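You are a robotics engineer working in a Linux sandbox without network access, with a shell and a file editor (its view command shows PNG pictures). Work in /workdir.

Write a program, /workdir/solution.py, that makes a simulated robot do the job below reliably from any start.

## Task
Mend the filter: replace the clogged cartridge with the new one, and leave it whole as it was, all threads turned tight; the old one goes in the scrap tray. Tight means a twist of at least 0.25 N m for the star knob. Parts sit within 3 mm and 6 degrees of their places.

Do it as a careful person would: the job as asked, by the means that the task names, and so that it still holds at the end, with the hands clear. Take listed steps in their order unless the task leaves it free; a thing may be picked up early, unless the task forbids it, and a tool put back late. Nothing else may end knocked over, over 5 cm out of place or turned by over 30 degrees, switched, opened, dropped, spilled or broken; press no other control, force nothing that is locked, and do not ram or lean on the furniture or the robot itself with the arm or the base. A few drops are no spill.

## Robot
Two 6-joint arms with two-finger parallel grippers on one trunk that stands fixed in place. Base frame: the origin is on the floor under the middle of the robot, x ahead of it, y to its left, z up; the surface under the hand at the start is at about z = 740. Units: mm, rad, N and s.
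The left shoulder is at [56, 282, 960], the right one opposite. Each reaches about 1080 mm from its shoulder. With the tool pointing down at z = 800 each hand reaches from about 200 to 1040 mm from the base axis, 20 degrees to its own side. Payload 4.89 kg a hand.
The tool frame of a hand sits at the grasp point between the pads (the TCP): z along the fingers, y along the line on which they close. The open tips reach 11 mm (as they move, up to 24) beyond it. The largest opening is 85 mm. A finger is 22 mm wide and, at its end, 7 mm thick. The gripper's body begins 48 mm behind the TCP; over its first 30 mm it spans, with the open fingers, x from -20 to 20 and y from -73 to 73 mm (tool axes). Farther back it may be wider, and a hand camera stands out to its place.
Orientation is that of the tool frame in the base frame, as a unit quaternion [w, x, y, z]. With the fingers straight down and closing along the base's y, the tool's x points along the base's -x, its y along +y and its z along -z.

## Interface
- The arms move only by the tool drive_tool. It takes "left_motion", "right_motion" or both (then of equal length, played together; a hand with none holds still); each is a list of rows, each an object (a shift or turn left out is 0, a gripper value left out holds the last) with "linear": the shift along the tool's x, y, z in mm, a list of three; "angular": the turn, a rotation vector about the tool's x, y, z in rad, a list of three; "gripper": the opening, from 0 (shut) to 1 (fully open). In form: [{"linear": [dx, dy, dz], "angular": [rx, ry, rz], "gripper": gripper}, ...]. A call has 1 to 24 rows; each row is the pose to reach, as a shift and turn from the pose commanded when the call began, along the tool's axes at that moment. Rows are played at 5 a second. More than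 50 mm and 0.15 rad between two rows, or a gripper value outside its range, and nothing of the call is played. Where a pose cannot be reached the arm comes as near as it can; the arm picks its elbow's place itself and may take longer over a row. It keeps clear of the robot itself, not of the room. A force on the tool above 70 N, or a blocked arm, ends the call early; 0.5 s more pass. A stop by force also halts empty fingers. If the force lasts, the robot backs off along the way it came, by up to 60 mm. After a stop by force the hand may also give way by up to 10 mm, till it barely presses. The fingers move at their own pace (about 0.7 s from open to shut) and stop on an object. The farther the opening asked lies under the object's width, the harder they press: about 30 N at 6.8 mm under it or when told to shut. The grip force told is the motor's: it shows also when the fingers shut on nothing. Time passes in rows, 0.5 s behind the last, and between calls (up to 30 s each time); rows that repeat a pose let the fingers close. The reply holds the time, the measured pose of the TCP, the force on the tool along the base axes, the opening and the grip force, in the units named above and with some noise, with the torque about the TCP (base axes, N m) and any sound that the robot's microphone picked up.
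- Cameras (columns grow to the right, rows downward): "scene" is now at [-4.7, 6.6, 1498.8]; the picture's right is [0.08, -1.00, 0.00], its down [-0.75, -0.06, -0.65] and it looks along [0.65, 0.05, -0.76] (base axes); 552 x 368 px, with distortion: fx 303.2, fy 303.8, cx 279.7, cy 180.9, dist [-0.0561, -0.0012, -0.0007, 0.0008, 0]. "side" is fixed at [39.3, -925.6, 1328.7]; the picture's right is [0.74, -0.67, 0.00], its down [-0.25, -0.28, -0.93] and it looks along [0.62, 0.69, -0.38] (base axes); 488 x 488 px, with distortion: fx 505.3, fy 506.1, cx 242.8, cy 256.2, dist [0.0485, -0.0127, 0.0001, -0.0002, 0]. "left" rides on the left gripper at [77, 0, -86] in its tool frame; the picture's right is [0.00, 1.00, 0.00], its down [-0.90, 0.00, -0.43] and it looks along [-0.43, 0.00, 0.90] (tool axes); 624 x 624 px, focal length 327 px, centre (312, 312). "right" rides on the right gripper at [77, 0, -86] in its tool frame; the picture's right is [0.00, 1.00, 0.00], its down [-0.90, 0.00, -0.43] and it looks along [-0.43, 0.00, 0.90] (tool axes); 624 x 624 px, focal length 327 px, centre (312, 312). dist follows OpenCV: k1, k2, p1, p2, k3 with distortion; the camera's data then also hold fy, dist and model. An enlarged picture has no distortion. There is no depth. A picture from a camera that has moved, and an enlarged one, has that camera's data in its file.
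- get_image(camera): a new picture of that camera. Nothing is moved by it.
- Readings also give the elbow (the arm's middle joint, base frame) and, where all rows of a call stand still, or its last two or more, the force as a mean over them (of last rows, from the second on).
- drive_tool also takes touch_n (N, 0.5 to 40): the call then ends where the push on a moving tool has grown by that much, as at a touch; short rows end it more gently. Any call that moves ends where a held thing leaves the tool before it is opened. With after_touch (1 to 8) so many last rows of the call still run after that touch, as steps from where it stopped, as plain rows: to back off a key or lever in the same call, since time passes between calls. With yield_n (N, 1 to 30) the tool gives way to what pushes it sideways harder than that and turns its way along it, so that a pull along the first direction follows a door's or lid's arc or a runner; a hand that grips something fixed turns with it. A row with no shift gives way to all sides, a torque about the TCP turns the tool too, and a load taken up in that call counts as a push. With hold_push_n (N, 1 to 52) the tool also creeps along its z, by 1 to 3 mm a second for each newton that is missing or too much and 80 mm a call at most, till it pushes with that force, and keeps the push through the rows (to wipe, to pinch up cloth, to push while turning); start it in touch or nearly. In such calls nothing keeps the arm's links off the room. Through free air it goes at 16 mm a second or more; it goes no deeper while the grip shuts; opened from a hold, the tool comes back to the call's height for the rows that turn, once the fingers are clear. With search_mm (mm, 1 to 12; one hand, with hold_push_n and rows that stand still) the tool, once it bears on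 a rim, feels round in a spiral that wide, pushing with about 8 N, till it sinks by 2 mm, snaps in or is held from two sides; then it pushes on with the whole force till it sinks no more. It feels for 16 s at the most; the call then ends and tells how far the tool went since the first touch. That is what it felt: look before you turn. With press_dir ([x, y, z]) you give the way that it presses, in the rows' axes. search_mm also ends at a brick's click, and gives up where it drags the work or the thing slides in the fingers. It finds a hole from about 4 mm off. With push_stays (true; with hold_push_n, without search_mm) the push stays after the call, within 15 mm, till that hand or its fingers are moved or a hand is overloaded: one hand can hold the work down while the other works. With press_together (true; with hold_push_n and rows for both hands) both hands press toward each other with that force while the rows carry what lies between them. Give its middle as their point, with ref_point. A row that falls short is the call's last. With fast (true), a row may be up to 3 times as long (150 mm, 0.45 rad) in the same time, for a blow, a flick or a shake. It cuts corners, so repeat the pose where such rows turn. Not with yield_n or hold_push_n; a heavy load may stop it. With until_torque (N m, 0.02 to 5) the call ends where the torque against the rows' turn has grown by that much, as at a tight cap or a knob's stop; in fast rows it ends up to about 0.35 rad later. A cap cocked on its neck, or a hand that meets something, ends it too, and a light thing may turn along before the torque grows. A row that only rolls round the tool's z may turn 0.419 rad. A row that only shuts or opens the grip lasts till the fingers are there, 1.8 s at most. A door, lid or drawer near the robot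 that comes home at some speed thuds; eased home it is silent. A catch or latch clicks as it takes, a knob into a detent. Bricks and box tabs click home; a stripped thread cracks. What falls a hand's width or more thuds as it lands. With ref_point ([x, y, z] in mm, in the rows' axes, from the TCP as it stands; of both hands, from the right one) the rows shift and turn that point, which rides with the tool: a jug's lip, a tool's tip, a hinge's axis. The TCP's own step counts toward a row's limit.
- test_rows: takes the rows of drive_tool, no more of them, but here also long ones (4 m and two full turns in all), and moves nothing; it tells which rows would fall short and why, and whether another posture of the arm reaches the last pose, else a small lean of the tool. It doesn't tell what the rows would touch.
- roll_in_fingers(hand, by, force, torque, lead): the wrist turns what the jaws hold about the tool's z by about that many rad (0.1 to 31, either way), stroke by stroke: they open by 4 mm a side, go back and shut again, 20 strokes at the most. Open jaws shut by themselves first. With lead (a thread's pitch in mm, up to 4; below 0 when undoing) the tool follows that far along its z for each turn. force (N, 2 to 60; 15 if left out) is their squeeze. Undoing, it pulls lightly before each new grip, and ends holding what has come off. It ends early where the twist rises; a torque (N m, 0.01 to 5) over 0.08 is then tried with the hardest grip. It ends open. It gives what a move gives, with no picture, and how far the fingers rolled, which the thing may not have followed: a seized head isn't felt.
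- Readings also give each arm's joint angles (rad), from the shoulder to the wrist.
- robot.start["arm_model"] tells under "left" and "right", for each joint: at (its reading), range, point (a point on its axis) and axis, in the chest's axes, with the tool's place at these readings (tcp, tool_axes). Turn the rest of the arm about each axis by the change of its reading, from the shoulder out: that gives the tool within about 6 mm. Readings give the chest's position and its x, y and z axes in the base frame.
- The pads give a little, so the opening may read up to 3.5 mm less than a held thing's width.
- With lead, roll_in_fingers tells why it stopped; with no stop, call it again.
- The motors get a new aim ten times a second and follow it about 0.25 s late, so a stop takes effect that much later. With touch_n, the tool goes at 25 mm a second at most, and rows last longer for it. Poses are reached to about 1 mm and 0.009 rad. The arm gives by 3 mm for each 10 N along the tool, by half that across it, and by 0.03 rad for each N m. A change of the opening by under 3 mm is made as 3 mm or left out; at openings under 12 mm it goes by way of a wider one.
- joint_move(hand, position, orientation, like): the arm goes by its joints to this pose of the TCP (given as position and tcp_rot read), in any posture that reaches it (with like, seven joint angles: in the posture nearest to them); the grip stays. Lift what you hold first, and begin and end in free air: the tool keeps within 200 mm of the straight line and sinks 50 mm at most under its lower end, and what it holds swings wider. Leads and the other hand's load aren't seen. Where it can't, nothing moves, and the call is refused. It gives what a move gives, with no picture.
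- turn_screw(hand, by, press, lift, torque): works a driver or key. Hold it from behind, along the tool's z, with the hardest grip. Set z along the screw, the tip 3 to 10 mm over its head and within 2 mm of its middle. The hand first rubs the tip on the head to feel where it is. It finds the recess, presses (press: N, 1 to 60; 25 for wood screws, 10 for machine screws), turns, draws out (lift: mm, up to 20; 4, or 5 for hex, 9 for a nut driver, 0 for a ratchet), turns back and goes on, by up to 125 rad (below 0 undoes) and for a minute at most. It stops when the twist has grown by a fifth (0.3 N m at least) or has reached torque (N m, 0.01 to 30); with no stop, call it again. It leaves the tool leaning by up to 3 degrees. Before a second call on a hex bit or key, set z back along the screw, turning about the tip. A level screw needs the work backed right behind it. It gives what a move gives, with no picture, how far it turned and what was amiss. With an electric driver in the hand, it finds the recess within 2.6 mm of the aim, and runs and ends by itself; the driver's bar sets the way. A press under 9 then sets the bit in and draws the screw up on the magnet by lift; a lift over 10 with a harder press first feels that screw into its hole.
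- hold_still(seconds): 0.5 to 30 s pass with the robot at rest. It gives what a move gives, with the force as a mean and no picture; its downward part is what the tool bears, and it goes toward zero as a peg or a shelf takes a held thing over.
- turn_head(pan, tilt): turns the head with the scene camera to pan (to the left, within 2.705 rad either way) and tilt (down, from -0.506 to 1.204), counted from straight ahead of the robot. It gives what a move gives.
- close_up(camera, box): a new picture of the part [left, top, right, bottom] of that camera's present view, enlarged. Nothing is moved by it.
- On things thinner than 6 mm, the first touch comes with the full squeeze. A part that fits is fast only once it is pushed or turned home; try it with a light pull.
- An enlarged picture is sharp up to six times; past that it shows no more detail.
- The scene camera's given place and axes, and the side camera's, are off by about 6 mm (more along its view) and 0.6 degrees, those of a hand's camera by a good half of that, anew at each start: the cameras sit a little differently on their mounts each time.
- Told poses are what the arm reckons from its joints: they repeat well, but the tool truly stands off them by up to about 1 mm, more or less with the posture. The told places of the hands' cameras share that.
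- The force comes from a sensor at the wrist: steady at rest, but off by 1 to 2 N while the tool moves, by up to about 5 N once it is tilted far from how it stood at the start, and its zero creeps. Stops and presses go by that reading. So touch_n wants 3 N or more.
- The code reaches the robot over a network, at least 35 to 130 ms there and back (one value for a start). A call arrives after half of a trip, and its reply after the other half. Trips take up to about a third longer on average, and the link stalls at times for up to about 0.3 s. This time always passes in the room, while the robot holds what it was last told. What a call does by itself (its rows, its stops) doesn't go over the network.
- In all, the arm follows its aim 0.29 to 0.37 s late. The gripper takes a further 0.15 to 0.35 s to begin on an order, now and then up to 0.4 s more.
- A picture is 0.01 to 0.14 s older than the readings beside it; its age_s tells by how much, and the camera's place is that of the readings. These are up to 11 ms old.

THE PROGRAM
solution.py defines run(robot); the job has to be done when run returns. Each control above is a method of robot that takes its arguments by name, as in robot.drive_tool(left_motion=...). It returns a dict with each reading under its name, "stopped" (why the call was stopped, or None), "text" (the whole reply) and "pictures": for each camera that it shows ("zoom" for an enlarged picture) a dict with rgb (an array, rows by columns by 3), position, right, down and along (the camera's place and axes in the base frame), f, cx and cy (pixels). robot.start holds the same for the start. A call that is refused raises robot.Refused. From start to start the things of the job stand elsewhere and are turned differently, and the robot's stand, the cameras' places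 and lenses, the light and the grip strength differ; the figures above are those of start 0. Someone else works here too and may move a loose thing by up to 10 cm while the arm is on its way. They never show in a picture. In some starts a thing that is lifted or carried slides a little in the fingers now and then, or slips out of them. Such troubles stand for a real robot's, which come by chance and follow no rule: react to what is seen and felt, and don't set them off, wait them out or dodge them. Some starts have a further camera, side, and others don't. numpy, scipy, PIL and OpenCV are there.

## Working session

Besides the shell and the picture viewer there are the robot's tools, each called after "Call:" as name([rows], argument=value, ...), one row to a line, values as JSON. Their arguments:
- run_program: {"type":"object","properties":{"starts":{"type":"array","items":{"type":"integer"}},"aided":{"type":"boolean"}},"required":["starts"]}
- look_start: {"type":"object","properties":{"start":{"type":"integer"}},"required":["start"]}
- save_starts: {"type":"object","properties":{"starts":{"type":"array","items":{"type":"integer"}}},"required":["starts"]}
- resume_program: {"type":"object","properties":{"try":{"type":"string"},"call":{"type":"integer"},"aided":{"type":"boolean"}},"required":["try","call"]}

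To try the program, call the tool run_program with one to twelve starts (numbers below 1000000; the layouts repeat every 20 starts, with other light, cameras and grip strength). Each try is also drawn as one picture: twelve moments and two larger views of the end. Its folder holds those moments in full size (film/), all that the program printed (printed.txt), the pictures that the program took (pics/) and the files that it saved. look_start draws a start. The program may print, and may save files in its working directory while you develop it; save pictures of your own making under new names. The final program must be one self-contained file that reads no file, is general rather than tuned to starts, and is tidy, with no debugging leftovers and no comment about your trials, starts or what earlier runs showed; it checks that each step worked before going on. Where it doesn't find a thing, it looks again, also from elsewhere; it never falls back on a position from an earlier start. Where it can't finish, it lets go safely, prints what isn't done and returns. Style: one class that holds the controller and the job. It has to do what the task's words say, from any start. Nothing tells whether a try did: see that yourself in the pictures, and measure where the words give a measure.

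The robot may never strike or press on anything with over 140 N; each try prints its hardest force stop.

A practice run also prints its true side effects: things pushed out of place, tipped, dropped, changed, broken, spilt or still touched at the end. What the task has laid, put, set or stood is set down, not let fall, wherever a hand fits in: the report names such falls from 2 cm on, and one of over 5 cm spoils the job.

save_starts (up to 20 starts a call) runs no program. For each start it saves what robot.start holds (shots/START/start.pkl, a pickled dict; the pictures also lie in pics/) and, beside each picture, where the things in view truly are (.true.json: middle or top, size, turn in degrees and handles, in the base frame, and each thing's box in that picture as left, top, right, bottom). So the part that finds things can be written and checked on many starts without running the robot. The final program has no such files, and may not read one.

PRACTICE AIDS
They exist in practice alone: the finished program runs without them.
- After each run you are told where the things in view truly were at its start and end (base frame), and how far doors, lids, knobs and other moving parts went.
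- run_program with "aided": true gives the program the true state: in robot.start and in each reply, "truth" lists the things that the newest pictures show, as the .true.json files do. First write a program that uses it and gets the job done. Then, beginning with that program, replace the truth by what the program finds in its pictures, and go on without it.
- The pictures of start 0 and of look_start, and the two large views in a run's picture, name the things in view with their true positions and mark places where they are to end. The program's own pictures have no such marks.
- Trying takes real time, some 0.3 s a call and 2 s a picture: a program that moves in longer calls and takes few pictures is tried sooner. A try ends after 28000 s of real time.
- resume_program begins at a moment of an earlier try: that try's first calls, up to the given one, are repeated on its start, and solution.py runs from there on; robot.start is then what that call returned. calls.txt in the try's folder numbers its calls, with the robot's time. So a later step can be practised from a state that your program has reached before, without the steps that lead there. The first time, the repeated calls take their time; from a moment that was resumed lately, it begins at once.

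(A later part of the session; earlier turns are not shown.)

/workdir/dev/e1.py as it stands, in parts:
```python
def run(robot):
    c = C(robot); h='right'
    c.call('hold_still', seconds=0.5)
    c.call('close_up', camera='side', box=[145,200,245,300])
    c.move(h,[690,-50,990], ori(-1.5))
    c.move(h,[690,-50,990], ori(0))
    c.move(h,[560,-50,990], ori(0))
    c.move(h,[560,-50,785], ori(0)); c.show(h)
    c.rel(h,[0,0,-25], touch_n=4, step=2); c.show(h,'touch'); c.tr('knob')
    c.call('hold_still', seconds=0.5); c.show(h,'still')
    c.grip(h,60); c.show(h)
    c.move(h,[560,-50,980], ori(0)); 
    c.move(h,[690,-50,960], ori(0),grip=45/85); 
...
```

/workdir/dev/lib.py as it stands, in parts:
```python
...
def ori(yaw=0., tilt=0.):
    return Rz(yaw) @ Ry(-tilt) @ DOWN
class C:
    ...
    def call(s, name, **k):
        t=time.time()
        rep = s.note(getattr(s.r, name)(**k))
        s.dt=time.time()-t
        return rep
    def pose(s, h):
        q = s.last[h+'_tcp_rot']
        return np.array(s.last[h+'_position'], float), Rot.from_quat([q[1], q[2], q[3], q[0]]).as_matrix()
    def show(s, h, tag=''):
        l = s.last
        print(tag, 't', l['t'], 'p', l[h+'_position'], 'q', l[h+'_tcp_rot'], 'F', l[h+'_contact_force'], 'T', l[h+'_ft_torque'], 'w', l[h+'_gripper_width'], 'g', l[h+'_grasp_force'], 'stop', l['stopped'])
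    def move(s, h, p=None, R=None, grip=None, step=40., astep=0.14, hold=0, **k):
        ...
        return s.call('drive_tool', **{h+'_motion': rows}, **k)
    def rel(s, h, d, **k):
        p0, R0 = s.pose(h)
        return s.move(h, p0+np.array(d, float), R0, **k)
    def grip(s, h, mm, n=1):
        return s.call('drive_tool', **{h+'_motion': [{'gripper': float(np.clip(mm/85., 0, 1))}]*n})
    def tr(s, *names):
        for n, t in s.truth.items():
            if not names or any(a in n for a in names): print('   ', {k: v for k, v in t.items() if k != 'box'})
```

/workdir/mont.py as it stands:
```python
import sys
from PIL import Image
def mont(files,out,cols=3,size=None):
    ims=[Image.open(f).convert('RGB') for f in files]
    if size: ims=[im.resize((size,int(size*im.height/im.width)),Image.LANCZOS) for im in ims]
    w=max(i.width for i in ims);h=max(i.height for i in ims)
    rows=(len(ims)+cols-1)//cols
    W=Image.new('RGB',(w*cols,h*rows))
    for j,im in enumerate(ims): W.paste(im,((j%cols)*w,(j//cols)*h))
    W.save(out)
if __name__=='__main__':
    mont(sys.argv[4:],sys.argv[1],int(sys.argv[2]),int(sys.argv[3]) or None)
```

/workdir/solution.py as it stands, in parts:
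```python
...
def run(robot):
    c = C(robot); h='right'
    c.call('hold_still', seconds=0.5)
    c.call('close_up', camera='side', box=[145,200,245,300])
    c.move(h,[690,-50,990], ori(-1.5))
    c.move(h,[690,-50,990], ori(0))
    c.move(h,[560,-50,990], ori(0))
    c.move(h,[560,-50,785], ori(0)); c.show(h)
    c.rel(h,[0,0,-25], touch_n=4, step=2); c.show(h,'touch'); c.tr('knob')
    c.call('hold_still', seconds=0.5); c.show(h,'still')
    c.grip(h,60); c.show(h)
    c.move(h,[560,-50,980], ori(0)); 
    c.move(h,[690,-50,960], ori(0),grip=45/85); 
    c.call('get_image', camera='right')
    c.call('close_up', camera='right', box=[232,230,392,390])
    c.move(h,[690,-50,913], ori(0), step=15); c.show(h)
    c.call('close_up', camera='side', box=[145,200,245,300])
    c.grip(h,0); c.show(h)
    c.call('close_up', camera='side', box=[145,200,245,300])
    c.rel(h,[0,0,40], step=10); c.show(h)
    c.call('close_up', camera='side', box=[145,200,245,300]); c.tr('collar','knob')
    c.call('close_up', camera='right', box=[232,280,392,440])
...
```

View /workdir/pics/m.png

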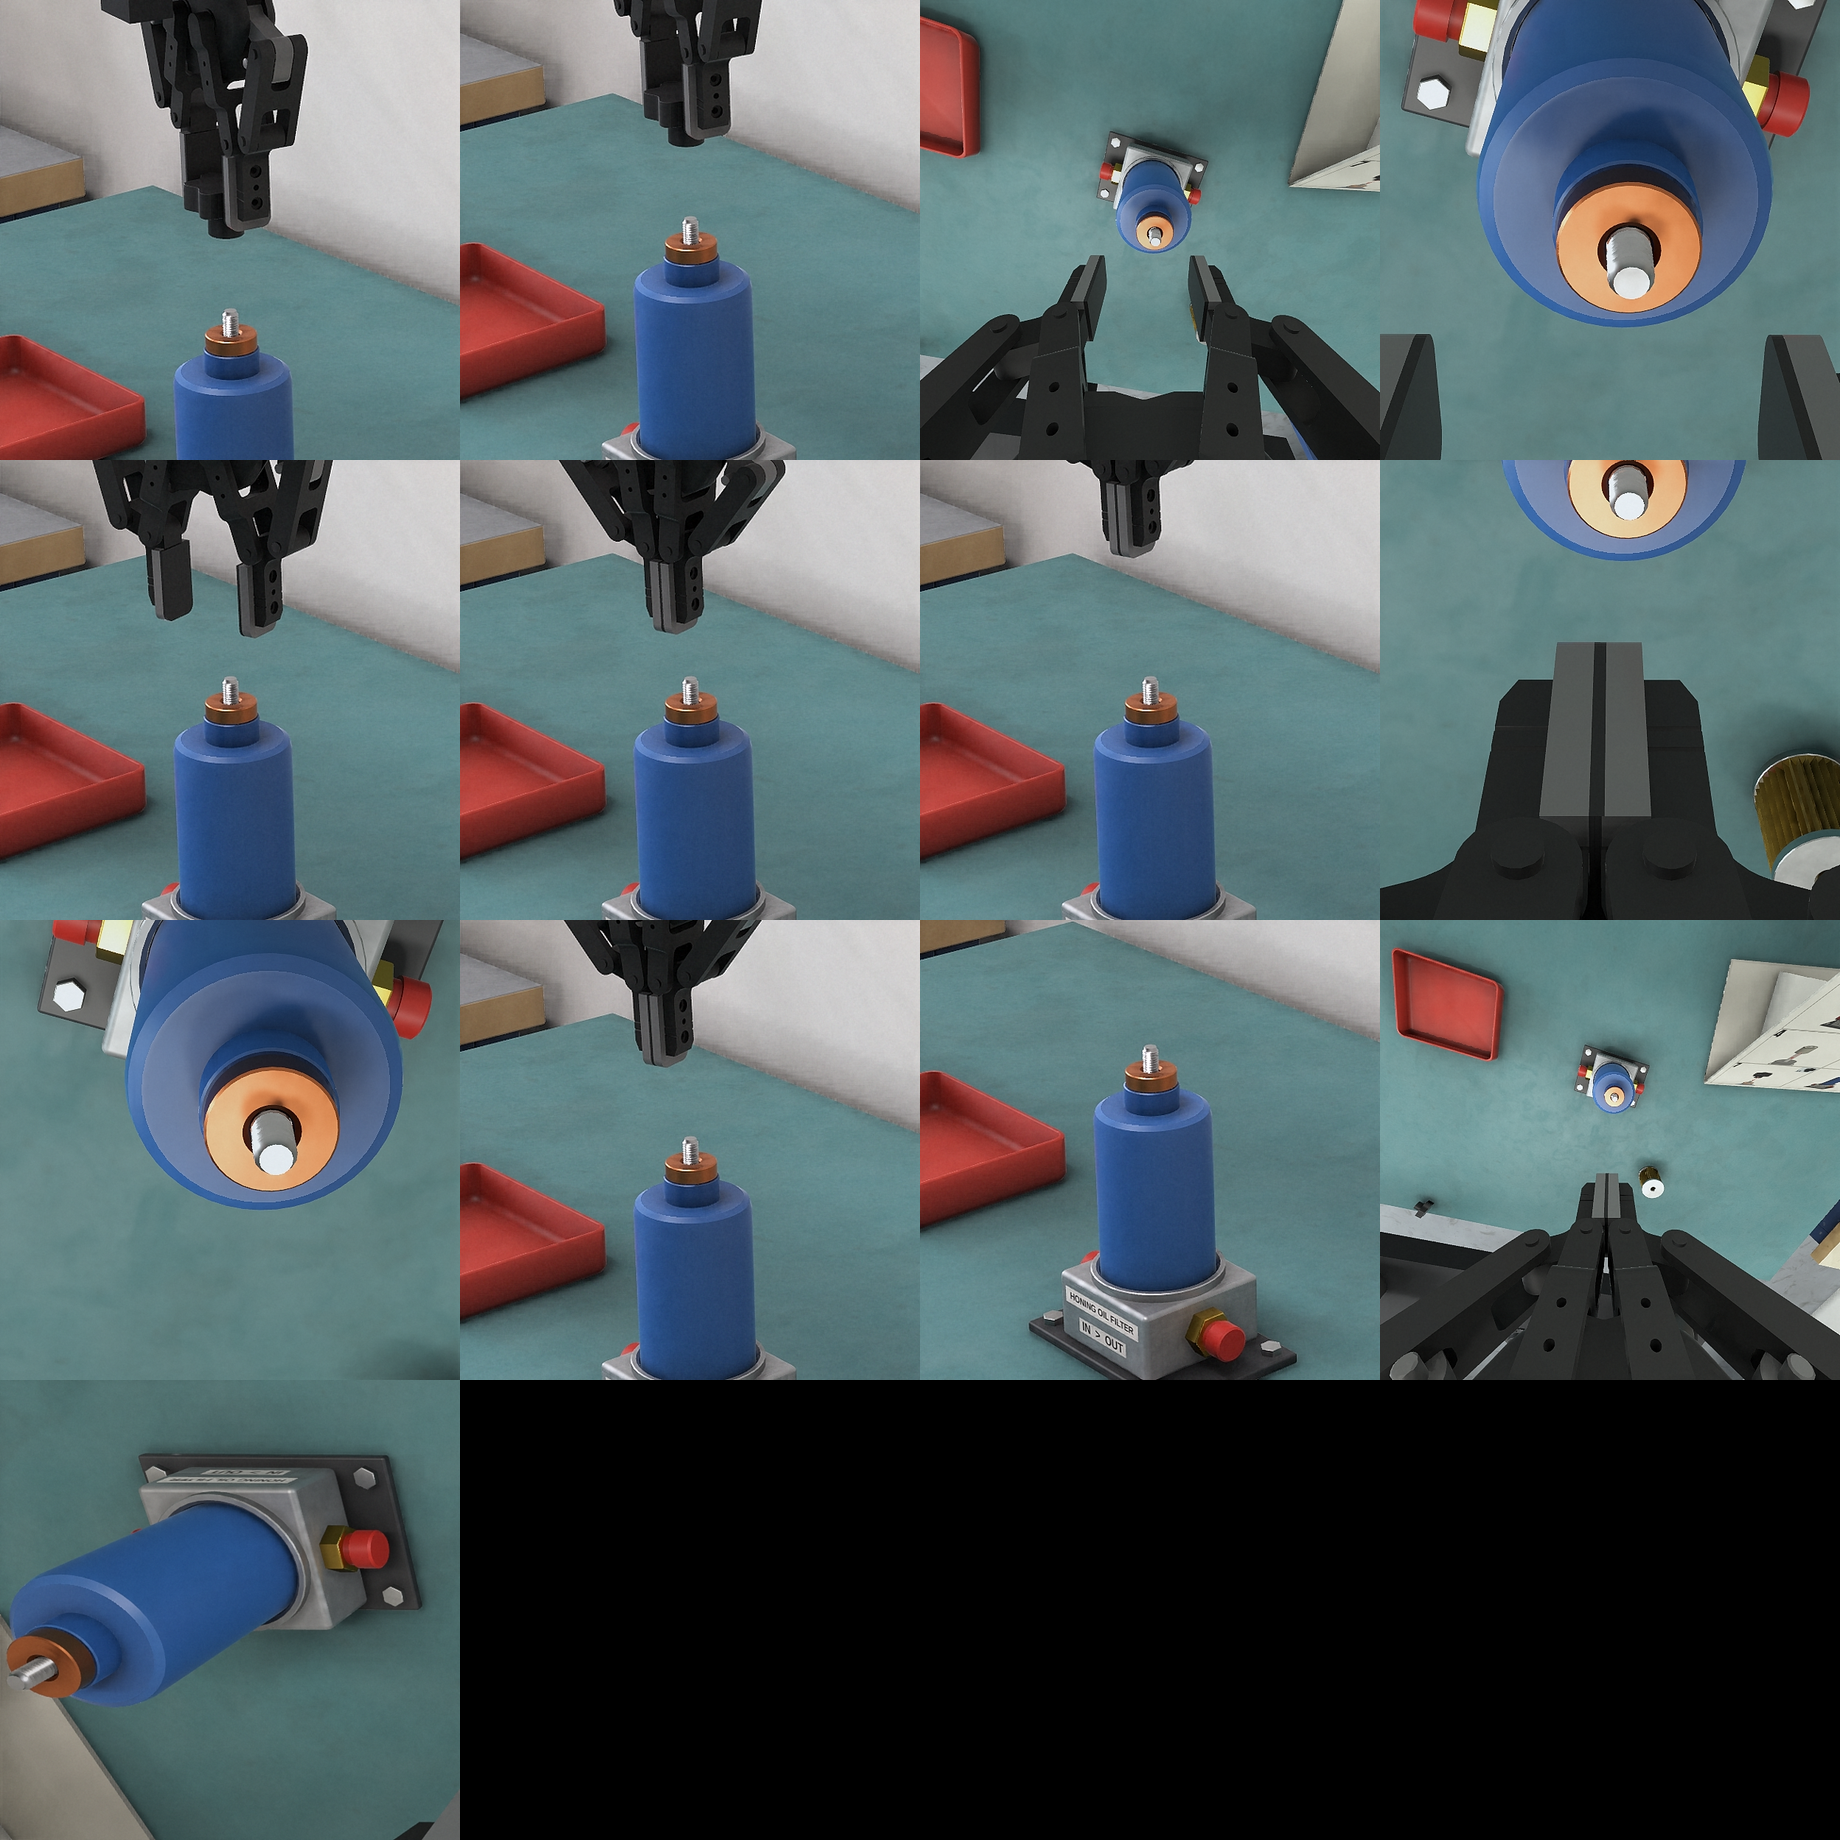

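```bash
cd /workdir; python3 - <<'EOF'
s=open('dev/lib.py').read()
s=s.replace("    def rel(s","""    def yaw(s,h):
        p,R=s.pose(h); y=np.arctan2(-R[0,1],R[1,1]); j=s.last[h+'_joint angles']
        e=(j[0]-j[6]) if h=='right' else (j[6]-j[0])
        return y+2*np.pi*np.round((e-y)/2/np.pi)
    def unwind(s,h,yaw=0.):
        d=s.yaw(h)-yaw; n=int(abs(d)/0.4)+1
        s.call('drive_tool',**{h+'_motion':[{'angular':[0,0,d*(i+1)/n]} for i in range(n)]})
    def go(s,h,p,R=None,**k):
        rep=s.move(h,p,R,**k)
        if np.linalg.norm(s.pose(h)[0]-p)>4 and not rep['stopped']: s.show(h,'SHORT'); print(rep['text']); raise RuntimeError('short')
        return rep
    def rel(s""")
open('dev/lib.py','w').write(s)
s=open('dev/e1.py').read()
s=s.replace("c.move(h,[690,-50,990], ori(-1.5))","c.unwind(h)").replace('c.move','c.go')
s=s.replace("    c.call('close_up', camera='side', box=[145,200,245,300])\n","")
open('dev/e1.py','w').write(s)
EOF
cat dev/lib.py dev/e1.py > solution.py
cat > dev/last.sh <<'EOF'
#!/bin/bash
# usage: last.sh cols size
d=$(ls -d /workdir/runs/* | tail -1); echo $d; tail -1 $d/calls.txt; cd $d/pics; python3 /workdir/mont.py /workdir/pics/m.png ${1:-4} ${2:-400} $(ls *.png | grep -v '^000' | tail -${3:-12})
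EOF
chmod +x dev/last.sh
```

```text
(no output)
```

Call:
resume_program(try="runs/004_start0", call=18, aided=true)

```text
start 0: the program ran to its end; ended at 257 s after 30 calls; force stops 0; side effects: of bowl is still touched; picture: runs/006_start0/film.png
truly, at the start (base frame, mm): new cartridge middle [509.0, -194.0, 769.0], turned -63.0 degrees; filter bowl middle [690.0, -50.0, 837.0], turned -90.0 degrees; sealing collar middle [690.0, -50.0, 894.0], turned -90.0 degrees; star knob middle [690.0, -50.0, 911.0], turned -90.0 degrees; scrap top [720.0, 230.0, 744.0], turned -90.0 degrees; scrap tray middle [720.0, 230.0, 755.0], turned -90.0 degrees
truly, at the end (base frame, mm): new cartridge middle [509.0, -194.0, 769.0], turned -63.0 degrees; swarf magnet middle [690.0, -50.0, 848.0], turned -90.0 degrees; spacer sleeve middle [690.0, -50.0, 863.0], turned -90.0 degrees; filter bowl middle [690.0, -50.0, 987.0], turned -90.0 degrees; sealing collar middle [559.0, 52.0, 744.0], turned -90.0 degrees; star knob middle [560.0, -50.0, 753.0], turned -88.0 degrees; clogged cartridge middle [690.0, -50.0, 813.0], turned -90.0 degrees; scrap top [720.0, 230.0, 744.0], turned -90.0 degrees; scrap tray middle [720.0, 230.0, 755.0], turned -90.0 degrees; leaflet middle [872.0, -406.0, 873.0], turned -77.0 degrees
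 -88.0, 'tilt': 0, 'foot_top_z': [740.0, 766.0]}
 t 240.8 p [559.7, 50.9, 774.6] q [-0.001, 0.0, 1.0, 0.004] F [0.1, 0.2, -0.3] T [-0.03, -0.01, 0.01] w 26.1 g 29.5 stop None
touch t 243.1 p [560.0, 50.8, 763.7] q [-0.002, 0.0, 1.0, 0.003] F [0.3, 0.2, 1.1] T [0.01, 0.01, 0.02] w 26.1 g 29.8 stop stopped in row 9 (right hand): the force on the tool changed by as much as was asked; the commanded pose now lies on the row's line, as far along as the tool got
    {'name': 'sealing collar', 'centre': [559.0, 52.0, 744.0], 'size': [26.0, 26.0, 8.0], 'yaw': -90.0, 'tilt': 1, 'foot_top_z': [740.0, 749.0]}
 t 244.4 p [560.0, 50.7, 763.7] q [-0.002, 0.0, 1.0, 0.003] F [0.2, -0.1, 0.3] T [0.04, 0.03, 0.02] w 44.7 g 0.1 stop None
 t 252.2 p [690.6, -49.7, 871.6] q [0.0, 0.0, 1.0, -0.001] F [0.5, 0.3, 0.1] T [-0.03, 0.07, 0.0] w 84.7 g 0.0 stop None
 t 254.3 p [690.6, -50.0, 871.8] q [0.0, 0.0, 1.0, -0.001] F [0.3, 0.4, 0.2] T [-0.07, 0.02, -0.01] w 60.0 g 29.8 stop None
 t 257.0 p [690.0, -50.1, 1021.7] q [0.0, 0.0, 1.0, -0.001] F [0.3, 0.1, -1.9] T [-0.03, 0.03, -0.02] w 60.0 g 29.7 stop None
    {'name': 'new cartridge', 'centre': [509.0, -194.0, 769.0], 'size': [46.0, 46.0, 58.0], 'yaw': -63.0, 'tilt': 0, 'foot_top_z': [740.0, 798.0]}
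    {'name': 'filter bowl', 'centre': [690.0, -50.0, 987.0], 'size': [60.0, 60.0, 106.0], 'yaw': -90.0, 'tilt': 0, 'foot_top_z': [934.0, 1040.0]}
    {'name': 'sealing collar', 'centre': [559.0, 52.0, 744.0], 'size': [26.0, 26.0, 8.0], 'yaw': -90.0, 'tilt': 0, 'foot_top_z': [740.0, 748.0]}
    {'name': 'star knob', 'centre': [560.0, -50.0, 753.0], 'size': [40.0, 38.0, 26.0], 'yaw': -88.0, 'tilt': 0, 'foot_top_z': [740.0, 766.0]}
    {'name': 'scrap', 'top': [720.0, 230.0, 744.0], 'size': [144.0, 114.0], 'yaw': -90.0}
    {'name': 'scrap tray', 'centre': [720.0, 230.0, 755.0], 'size': [150.0, 120.0, 30.0], 'yaw': -90.0, 'tilt': 0, 'foot_top_z': [740.0, 770.0]}
    {'name': 'leaflet', 'centre': [872.0, -406.0, 873.0], 'size': [420.0, 193.0, 265.0], 'yaw': -77.0, 'tilt': 0, 'foot_top_z': [740.0, 1005.0]}
    {'name': 'swarf magnet', 'centre': [690.0, -50.0, 848.0], 'size': [38.0, 38.0, 12.0], 'yaw': -90.0, 'tilt': 0, 'foot_top_z': [842.0, 854.0]}
    {'name': 'spacer sleeve', 'centre': [690.0, -50.0, 863.0], 'size': [22.0, 22.0, 19.0], 'yaw': -90.0, 'tilt': 0, 'foot_top_z': [854.0, 873.0]}
    {'name': 'clogged cartridge', 'centre': [690.0, -50.0, 813.0], 'size': [46.0, 46.0, 58.0], 'yaw': -90.0, 'tilt': 0, 'foot_top_z': [784.0, 842.0]}
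```

```bash
cd /workdir; dev/last.sh 4 420;  d=$(ls -d runs/* | tail -1); cat $d/printed.txt | head -10
```

```text
/workdir/runs/006_start0
48 257.2 s close_up
 t 224.0 p [559.9, -50.3, 784.4] q [-0.003, 0.0, 1.0, -0.002] F [-0.2, 0.4, 0.2] T [-0.03, -0.04, 0.02] w 40.3 g 29.2 stop None
touch t 226.2 p [560.1, -50.0, 772.8] q [-0.003, 0.0, 1.0, -0.002] F [0.5, 0.2, 1.3] T [-0.01, 0.08, 0.01] w 40.3 g 29.7 stop stopped in row 9 (right hand): the force on the tool changed by as much as was asked; the commanded pose now lies on the row's line, as far along as the tool got
    {'name': 'star knob', 'centre': [560.0, -50.0, 753.0], 'size': [40.0, 38.0, 26.0], 'yaw': -88.0, 'tilt': 1, 'foot_top_z': [740.0, 767.0]}
still t 227.2 p [560.1, -50.0, 772.8] q [-0.003, 0.0, 1.0, -0.002] F [0.2, 0.2, 0.7] T [-0.02, 0.04, 0.01] w 40.3 g 29.4 stop None
 t 228.6 p [560.1, -50.0, 772.8] q [-0.003, 0.0, 1.0, -0.002] F [0.5, -0.2, 0.9] T [0.04, 0.07, 0.01] w 60.0 g 0.1 stop None
 t 233.5 p [690.4, -49.4, 913.1] q [0.001, 0.0, 1.0, 0.0] F [0.2, -0.1, 0.5] T [0.02, 0.01, 0.02] w 45.2 g 0.0 stop None
 t 235.6 p [690.6, -50.1, 913.5] q [0.001, 0.0, 1.0, -0.001] F [0.5, -2.8, 1.3] T [-0.02, 0.06, 0.0] w 26.1 g 29.8 stop None
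 t 237.3 p [690.2, -49.8, 953.6] q [0.001, 0.0, 1.0, 0.0] F [0.3, -0.1, -0.6] T [0.01, 0.01, -0.01] w 26.1 g 29.8 stop None
    {'name': 'sealing collar', 'centre': [690.0, -49.0, 934.0], 'size': [26.0, 26.0, 8.0], 'yaw': -90.0, 'tilt': 0, 'foot_top_z': [930.0, 938.0]}
    {'name': 'star knob', 'centre': [560.0, -50.0, 753.0], 'size': [40.0, 38.0, 26.0], 'yaw': -88.0, 'tilt': 0, 'foot_top_z': [740.0, 766.0]}
```

View /workdir/pics/m.png

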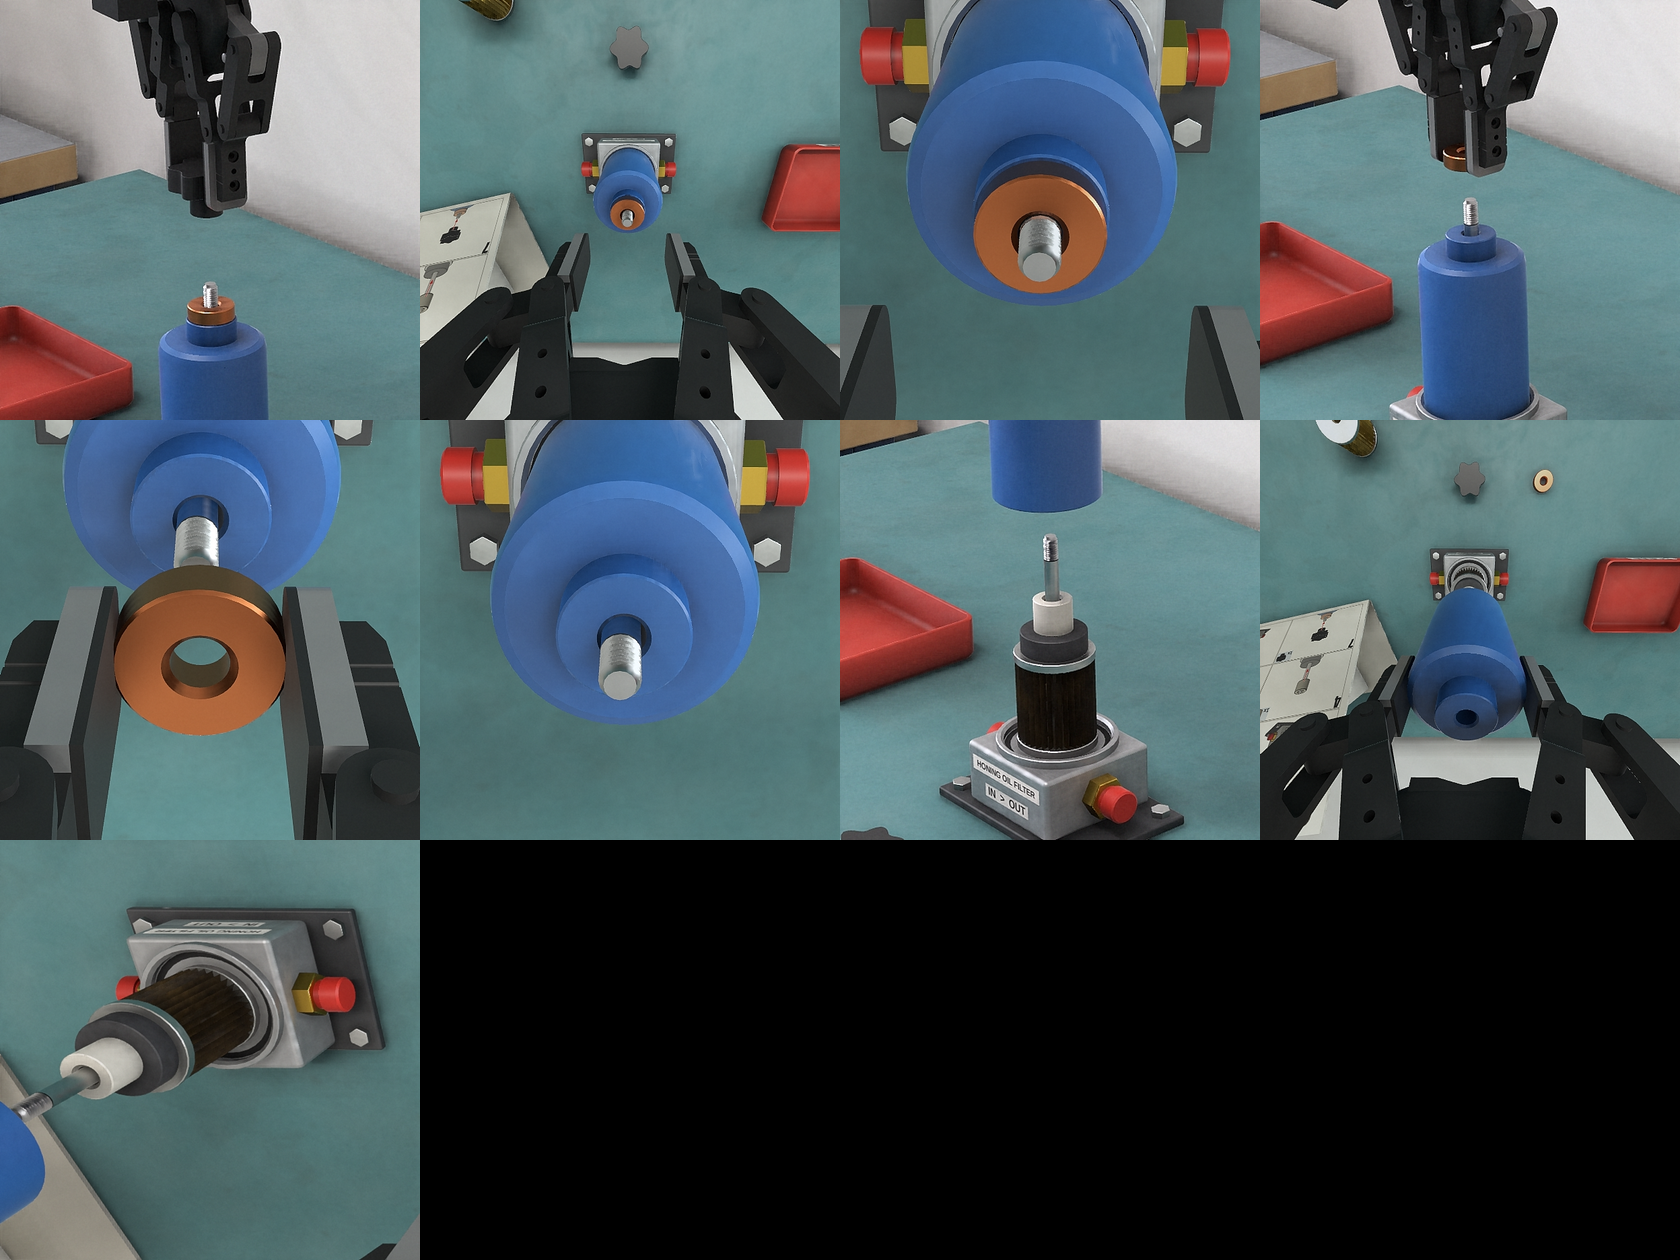

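```bash
cd /workdir; cat > dev/e1.py <<'EOF'
def put(c,h,x,y,z,op,hi=990):
    p,R=c.pose(h)
    c.go(h,[x,y,p[2]],R); c.go(h,[x,y,z+8],R)
    c.rel(h,[0,0,-16], touch_n=4, step=2); c.show(h,'touch')
    c.grip(h,op); c.go(h,[x,y,hi],R)
def run(robot):
    c = C(robot); h='right'
    c.call('hold_still', seconds=0.5)
    put(c,h,560,160,828,85)
    c.go(h,[690,-50,960],ori(),grip=40/85)
    c.call('close_up', camera='right', box=[232,230,392,390])
    c.go(h,[690,-50,879],ori(),step=15); c.grip(h,0); c.show(h)
    c.rel(h,[0,0,80],step=15); c.tr('sleeve')
    c.call('close_up', camera='right', box=[232,280,392,440])
    put(c,h,460,50,765,40)
    c.go(h,[690,-50,960],ori(),grip=52/85)
    c.go(h,[690,-50,875],ori(),step=15)
    c.go(h,[690,-50,867],ori(),step=2,touch_n=4); c.grip(h,0); c.show(h)
    c.rel(h,[0,0,90],step=15); c.tr('magnet')
    c.call('close_up', camera='right', box=[232,280,392,440])
    put(c,h,460,-50,765,55)
    c.go(h,[690,-50,960],ori(),grip=60/85)
    c.call('close_up', camera='right', box=[232,230,392,390])
    c.go(h,[690,-50,875],ori(),step=15)
    c.go(h,[690,-50,835],ori(),step=2,touch_n=4); c.show(h,'palm')
    c.call('close_up', camera='side', box=[145,220,245,320])
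    c.call('get_image', camera='right')
    c.go(h,[690,-50,990],ori())
    for d in [0.3,0.3,0.3,0.3,0.3,-0.3,-0.3,-0.3,-0.3,-0.3,0,0,5,0,-5,0]:
        c.call('drive_tool',right_motion=[{'linear':[0,d,0]}]); print(d,c.last['right_position'],c.last['right_tcp_rot'])
EOF
cat dev/lib.py dev/e1.py > solution.py
```

```text
(no output)
```

Call:
resume_program(try="runs/006_start0", call=48, aided=true)

```text
start 0: the program ran to its end; ended at 325 s after 51 calls; force stops 0; side effects: none; picture: runs/007_start0/film.png
truly, at the start (base frame, mm): new cartridge middle [509.0, -194.0, 769.0], turned -63.0 degrees; filter bowl middle [690.0, -50.0, 837.0], turned -90.0 degrees; sealing collar middle [690.0, -50.0, 894.0], turned -90.0 degrees; star knob middle [690.0, -50.0, 911.0], turned -90.0 degrees; scrap top [720.0, 230.0, 744.0], turned -90.0 degrees; scrap tray middle [720.0, 230.0, 755.0], turned -90.0 degrees
truly, at the end (base frame, mm): new cartridge middle [509.0, -194.0, 769.0], turned -63.0 degrees; swarf magnet middle [460.0, -50.0, 746.0], turned -90.0 degrees; spacer sleeve middle [460.0, 51.0, 749.0], turned -90.0 degrees; filter bowl middle [560.0, 160.0, 793.0], turned -90.0 degrees; sealing collar middle [559.0, 52.0, 744.0], turned -90.0 degrees; star knob middle [560.0, -50.0, 753.0], turned -88.0 degrees; clogged cartridge middle [690.0, -50.0, 813.0], turned -90.0 degrees; scrap top [720.0, 230.0, 744.0], turned -90.0 degrees; scrap tray middle [720.0, 230.0, 755.0], turned -90.0 degrees; leaflet middle [872.0, -406.0, 873.0], turned -77.0 degrees
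[0.1, 0.2, 0.7] T [-0.05, -0.03, 0.01] w 60.0 g 30.2 stop stopped in row 8 (right hand): the force on the tool changed by as much as was asked; the commanded pose now lies on the row's line, as far along as the tool got
 t 272.9 p [689.9, -50.1, 879.4] q [0.0, 0.003, 1.0, -0.003] F [0.1, -0.7, 0.4] T [-0.01, 0.04, 0.02] w 22.0 g 29.3 stop None
    {'name': 'spacer sleeve', 'centre': [690.0, -50.0, 944.0], 'size': [22.0, 22.0, 19.0], 'yaw': -90.0, 'tilt': 0, 'foot_top_z': [934.0, 953.0]}
touch t 280.5 p [459.5, 50.6, 765.2] q [0.0, 0.003, 1.0, -0.003] F [0.4, 0.0, 0.6] T [0.01, 0.02, 0.01] w 22.0 g 29.9 stop stopped in row 7 (right hand): the force on the tool changed by as much as was asked; the commanded pose now lies on the row's line, as far along as the tool got
 t 291.6 p [690.3, -50.3, 866.6] q [-0.002, -0.003, 1.0, 0.001] F [0.2, -0.1, 0.3] T [0.04, 0.04, 0.0] w 38.0 g 29.5 stop None
    {'name': 'swarf magnet', 'centre': [689.0, -49.0, 937.0], 'size': [38.0, 38.0, 12.0], 'yaw': -90.0, 'tilt': 0, 'foot_top_z': [931.0, 943.0]}
touch t 299.0 p [460.2, -50.1, 764.8] q [-0.003, -0.003, 1.0, 0.001] F [0.1, 0.0, 0.6] T [0.03, -0.03, 0.02] w 38.0 g 29.2 stop stopped in row 7 (right hand): the force on the tool changed by as much as was asked; the commanded pose now lies on the row's line, as far along as the tool got
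palm t 308.7 p [689.7, -50.4, 861.6] q [0.001, 0.001, 1.0, 0.001] F [0.5, 0.4, 0.6] T [-0.06, 0.05, 0.01] w 60.0 g 0.1 stop stopped in row 10 (right hand): the force on the tool changed by as much as was asked; the commanded pose now lies on the row's line, as far along as the tool got
0.3 [689.6, -49.3, 990.3] [0.002, -0.004, 1.0, -0.003]
0.3 [689.7, -48.4, 990.1] [0.002, -0.004, 1.0, -0.003]
0.3 [689.7, -48.4, 990.1] [0.002, -0.004, 1.0, -0.003]
0.3 [689.7, -48.4, 990.2] [0.002, -0.004, 1.0, -0.003]
0.3 [689.7, -48.4, 990.1] [0.002, -0.004, 1.0, -0.003]
-0.3 [689.7, -48.4, 990.1] [0.002, -0.004, 1.0, -0.003]
-0.3 [689.7, -48.4, 990.1] [0.002, -0.004, 1.0, -0.003]
-0.3 [689.7, -48.4, 990.1] [0.002, -0.004, 1.0, -0.003]
-0.3 [689.6, -49.2, 990.0] [0.002, -0.004, 1.0, -0.003]
-0.3 [689.6, -49.2, 990.0] [0.002, -0.004, 1.0, -0.003]
0 [689.6, -49.3, 990.0] [0.002, -0.004, 1.0, -0.003]
0 [689.6, -49.2, 990.0] [0.002, -0.004, 1.0, -0.003]
5 [689.4, -44.0, 989.9] [0.002, -0.003, 1.0, -0.003]
0 [689.3, -44.0, 990.1] [0.002, -0.004, 1.0, -0.003]
-5 [689.9, -49.3, 990.3] [0.002, -0.004, 1.0, -0.003]
0 [689.9, -49.3, 990.1] [0.002, -0.004, 1.0, -0.003]
```

```bash
cd /workdir; dev/last.sh 3 460;  d=$(ls -d runs/* | tail -1); cat $d/printed.txt | head -10
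```

```text
/workdir/runs/007_start0
99 324.5 s drive_tool
touch t 264.2 p [560.4, 160.0, 827.8] q [0.001, 0.0, 1.0, -0.001] F [0.1, 0.2, 0.7] T [-0.05, -0.03, 0.01] w 60.0 g 30.2 stop stopped in row 8 (right hand): the force on the tool changed by as much as was asked; the commanded pose now lies on the row's line, as far along as the tool got
 t 272.9 p [689.9, -50.1, 879.4] q [0.0, 0.003, 1.0, -0.003] F [0.1, -0.7, 0.4] T [-0.01, 0.04, 0.02] w 22.0 g 29.3 stop None
    {'name': 'spacer sleeve', 'centre': [690.0, -50.0, 944.0], 'size': [22.0, 22.0, 19.0], 'yaw': -90.0, 'tilt': 0, 'foot_top_z': [934.0, 953.0]}
touch t 280.5 p [459.5, 50.6, 765.2] q [0.0, 0.003, 1.0, -0.003] F [0.4, 0.0, 0.6] T [0.01, 0.02, 0.01] w 22.0 g 29.9 stop stopped in row 7 (right hand): the force on the tool changed by as much as was asked; the commanded pose now lies on the row's line, as far along as the tool got
 t 291.6 p [690.3, -50.3, 866.6] q [-0.002, -0.003, 1.0, 0.001] F [0.2, -0.1, 0.3] T [0.04, 0.04, 0.0] w 38.0 g 29.5 stop None
    {'name': 'swarf magnet', 'centre': [689.0, -49.0, 937.0], 'size': [38.0, 38.0, 12.0], 'yaw': -90.0, 'tilt': 0, 'foot_top_z': [931.0, 943.0]}
touch t 299.0 p [460.2, -50.1, 764.8] q [-0.003, -0.003, 1.0, 0.001] F [0.1, 0.0, 0.6] T [0.03, -0.03, 0.02] w 38.0 g 29.2 stop stopped in row 7 (right hand): the force on the tool changed by as much as was asked; the commanded pose now lies on the row's line, as far along as the tool got
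palm t 308.7 p [689.7, -50.4, 861.6] q [0.001, 0.001, 1.0, 0.001] F [0.5, 0.4, 0.6] T [-0.06, 0.05, 0.01] w 60.0 g 0.1 stop stopped in row 10 (right hand): the force on the tool changed by as much as was asked; the commanded pose now lies on the row's line, as far along as the tool got
0.3 [689.6, -49.3, 990.3] [0.002, -0.004, 1.0, -0.003]
0.3 [689.7, -48.4, 990.1] [0.002, -0.004, 1.0, -0.003]
```

View /workdir/pics/m.png

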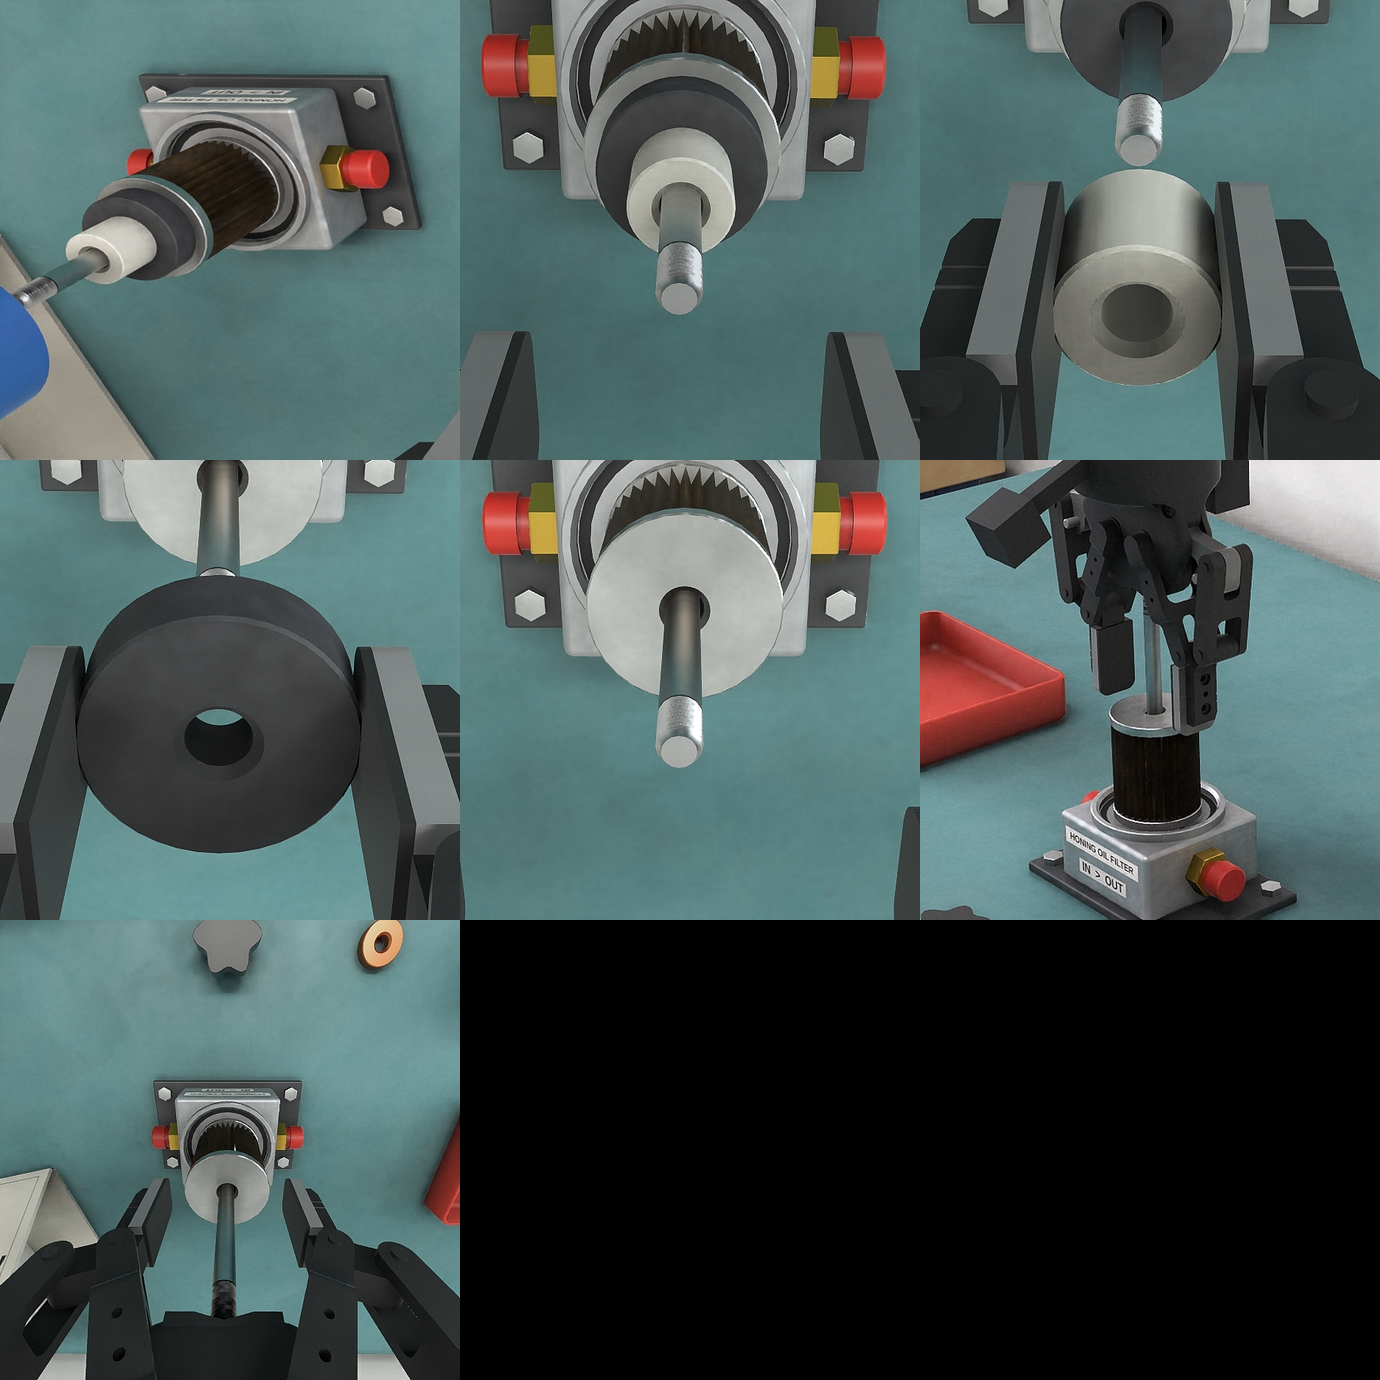

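```bash
cd /workdir; cat > dev/e1.py <<'EOF'
def put(c,h,x,y,z,op,hi=990):
    p,R=c.pose(h)
    c.go(h,[x,y,p[2]],R); c.go(h,[x,y,z+8],R)
    c.rel(h,[0,0,-16], touch_n=4, step=2); c.show(h,'touch')
    c.grip(h,op); c.go(h,[x,y,hi],R)
def run(robot):
    c = C(robot); h='left'
    c.call('hold_still', seconds=0.5)
    c.go('right',[500,-330,1100],ori())
    R=ori(-0.5,0.55)
    c.go(h,[690,-50,1000],R,grip=70/85); c.show(h); print(c.last['left_joint angles'])
    c.call('get_image', camera='left')
    c.go(h,[690,-50,900],R)
    c.go(h,[690,-50,835],R,step=4,touch_n=4); c.show(h)
    c.grip(h,0); c.show(h)
    c.call('close_up', camera='side', box=[115,200,245,330])
    c.call('get_image', camera='left')
    c.rel(h,[0,0,150],step=15); c.show(h); c.tr('clogged')
    c.call('get_image', camera='left')
    put(c,h,720,230,797,70); c.tr('clogged')
    c.call('get_image', camera='left')
    c.go(h,[550,350,1100],ori())
    h='right'; R=ori(0.4,0.55)
    c.go(h,[509,-194,880],R,grip=70/85); print(c.last['right_joint angles'])
    c.call('get_image', camera='right')
    c.go(h,[509,-194,791],R,step=15); c.grip(h,0); c.show(h)
    c.rel(h,[0,0,190]); c.tr('new')
    c.call('get_image', camera='right')
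    c.go(h,[690,-48,975],R); c.show(h)
    c.call('get_image', camera='right')
    c.call('close_up', camera='side', box=[115,180,245,310])
    for i in range(8):
        rep=c.rel(h,[0,0,-4],step=2,touch_n=6); c.show(h,'ins'); c.tr('new')
        if rep['stopped']: break
EOF
cat dev/lib.py dev/e1.py > solution.py
```

```text
(no output)
```

Call:
resume_program(try="runs/007_start0", call=99, aided=true)

```text
start 0: the program ran to its end; ended at 371 s after 35 calls; force stops 0; side effects: of element is still touched; picture: runs/008_start0/film.png
truly, at the start (base frame, mm): new cartridge middle [509.0, -194.0, 769.0], turned -63.0 degrees; filter bowl middle [690.0, -50.0, 837.0], turned -90.0 degrees; sealing collar middle [690.0, -50.0, 894.0], turned -90.0 degrees; star knob middle [690.0, -50.0, 911.0], turned -90.0 degrees; scrap top [720.0, 230.0, 744.0], turned -90.0 degrees; scrap tray middle [720.0, 230.0, 755.0], turned -90.0 degrees
truly, at the end (base frame, mm): new cartridge middle [690.0, -49.0, 923.0], turned -63.0 degrees; swarf magnet middle [460.0, -50.0, 746.0], turned -90.0 degrees; spacer sleeve middle [460.0, 51.0, 749.0], turned -90.0 degrees; filter bowl middle [560.0, 160.0, 793.0], turned -90.0 degrees; sealing collar middle [559.0, 52.0, 744.0], turned -90.0 degrees; star knob middle [560.0, -50.0, 753.0], turned -88.0 degrees; clogged cartridge middle [719.0, 230.0, 773.0], turned -90.0 degrees; scrap top [720.0, 230.0, 744.0], turned -90.0 degrees; scrap tray middle [720.0, 230.0, 755.0], turned -90.0 degrees; leaflet middle [872.0, -406.0, 873.0], turned -77.0 degrees
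 975.0] q [0.266, -0.193, 0.943, 0.054] F [0.5, 0.0, -1.5] T [0.02, -0.03, -0.02] w 45.5 g 29.5 stop None
ins t 363.4 p [690.1, -47.7, 970.7] q [0.267, -0.192, 0.943, 0.054] F [0.5, -0.2, -1.0] T [0.03, 0.02, -0.02] w 45.5 g 30.0 stop None
    {'name': 'new cartridge', 'centre': [690.0, -47.0, 949.0], 'size': [46.0, 46.0, 58.0], 'yaw': -63.0, 'tilt': 0, 'foot_top_z': [920.0, 978.0]}
ins t 364.5 p [690.3, -47.6, 966.7] q [0.267, -0.192, 0.943, 0.054] F [0.6, -0.3, -0.8] T [0.04, 0.04, -0.01] w 45.5 g 29.6 stop None
    {'name': 'new cartridge', 'centre': [690.0, -47.0, 945.0], 'size': [46.0, 46.0, 58.0], 'yaw': -63.0, 'tilt': 0, 'foot_top_z': [916.0, 974.0]}
ins t 365.6 p [690.6, -47.8, 962.7] q [0.267, -0.192, 0.943, 0.054] F [0.6, -0.3, -1.1] T [0.05, 0.02, 0.01] w 45.5 g 29.3 stop None
    {'name': 'new cartridge', 'centre': [690.0, -47.0, 940.0], 'size': [46.0, 46.0, 58.0], 'yaw': -63.0, 'tilt': 0, 'foot_top_z': [911.0, 970.0]}
ins t 366.6 p [690.4, -48.3, 960.4] q [0.266, -0.193, 0.943, 0.053] F [0.2, -1.5, 2.3] T [-0.15, 0.09, -0.01] w 45.5 g 29.9 stop None
    {'name': 'new cartridge', 'centre': [690.0, -48.0, 938.0], 'size': [46.0, 46.0, 58.0], 'yaw': -63.0, 'tilt': 0, 'foot_top_z': [909.0, 967.0]}
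ins t 367.7 p [690.1, -49.5, 958.8] q [0.267, -0.193, 0.943, 0.05] F [-0.4, -4.8, 7.2] T [-0.34, 0.12, -0.01] w 45.5 g 29.5 stop None
    {'name': 'new cartridge', 'centre': [690.0, -49.0, 937.0], 'size': [46.0, 46.0, 58.0], 'yaw': -63.0, 'tilt': 1, 'foot_top_z': [907.0, 966.0]}
ins t 368.8 p [690.3, -49.6, 950.9] q [0.264, -0.193, 0.944, 0.05] F [-0.9, -4.9, 0.7] T [-0.27, 0.11, -0.02] w 45.5 g 29.6 stop None
    {'name': 'new cartridge', 'centre': [690.0, -49.0, 928.0], 'size': [46.0, 46.0, 58.0], 'yaw': -63.0, 'tilt': 1, 'foot_top_z': [899.0, 958.0]}
ins t 369.9 p [690.2, -49.6, 947.2] q [0.265, -0.194, 0.943, 0.051] F [1.0, -5.3, 0.3] T [-0.13, 0.04, 0.02] w 45.5 g 29.9 stop None
    {'name': 'new cartridge', 'centre': [690.0, -49.0, 925.0], 'size': [46.0, 46.0, 58.0], 'yaw': -63.0, 'tilt': 1, 'foot_top_z': [895.0, 954.0]}
ins t 371.3 p [689.9, -50.0, 944.9] q [0.264, -0.193, 0.944, 0.051] F [1.1, -3.5, -0.4] T [-0.13, 0.0, 0.02] w 45.5 g 29.7 stop stopped in row 2 (right hand): the force on the tool changed by as much as was asked; the commanded pose now lies on the row's line, as far along as the tool got
    {'name': 'new cartridge', 'centre': [690.0, -49.0, 923.0], 'size': [46.0, 46.0, 58.0], 'yaw': -63.0, 'tilt': 1, 'foot_top_z': [893.0, 952.0]}
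```

```bash
cd /workdir; dev/last.sh 4 400;  d=$(ls -d runs/* | tail -1); cat $d/printed.txt | head -12
```

```text
/workdir/runs/008_start0
134 371.3 s drive_tool
 t 330.6 p [689.3, -49.9, 1000.1] q [0.26, 0.239, 0.933, -0.067] F [-0.2, 0.8, -1.1] T [-0.16, -0.07, -0.07] w 70.5 g 0.1 stop None
[0.464, 0.518, 0.0, 1.511, 2.574, 1.552, -0.031]
 t 336.0 p [690.4, -50.0, 834.4] q [0.264, 0.239, 0.932, -0.066] F [0.4, 0.3, -0.7] T [-0.09, 0.01, -0.02] w 70.5 g 0.1 stop None
 t 338.3 p [690.4, -50.0, 834.4] q [0.264, 0.239, 0.932, -0.066] F [0.2, 0.0, -0.7] T [-0.08, 0.0, -0.01] w 46.1 g 29.3 stop None
 t 341.1 p [690.6, -49.9, 984.5] q [0.263, 0.24, 0.932, -0.065] F [-0.6, 0.2, -2.0] T [-0.09, -0.13, -0.02] w 46.1 g 30.2 stop None
    {'name': 'clogged cartridge', 'centre': [690.0, -50.0, 963.0], 'size': [46.0, 46.0, 58.0], 'yaw': -90.0, 'tilt': 0, 'foot_top_z': [934.0, 992.0]}
touch t 347.3 p [719.8, 229.7, 794.2] q [0.263, 0.237, 0.933, -0.065] F [-0.1, 0.0, 0.2] T [-0.07, -0.11, -0.01] w 46.1 g 30.0 stop stopped in row 8 (left hand): the force on the tool changed by as much as was asked; the commanded pose now lies on the row's line, as far along as the tool got
    {'name': 'clogged cartridge', 'centre': [719.0, 230.0, 773.0], 'size': [46.0, 46.0, 58.0], 'yaw': -90.0, 'tilt': 0, 'foot_top_z': [744.0, 802.0]}
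[0.129, 0.18, 0.0, 2.456, 3.168, 1.435, -0.229]
 t 358.5 p [509.3, -194.6, 791.2] q [0.267, -0.193, 0.943, 0.055] F [0.7, -0.2, -0.3] T [0.0, 0.04, 0.03] w 45.5 g 29.0 stop None
    {'name': 'new cartridge', 'centre': [509.0, -194.0, 959.0], 'size': [46.0, 46.0, 58.0], 'yaw': -63.0, 'tilt': 0, 'foot_top_z': [930.0, 988.0]}
 t 362.2 p [690.0, -47.4, 975.0] q [0.266, -0.193, 0.943, 0.054] F [0.5, 0.0, -1.5] T [0.02, -0.03, -0.02] w 45.5 g 29.5 stop None
```

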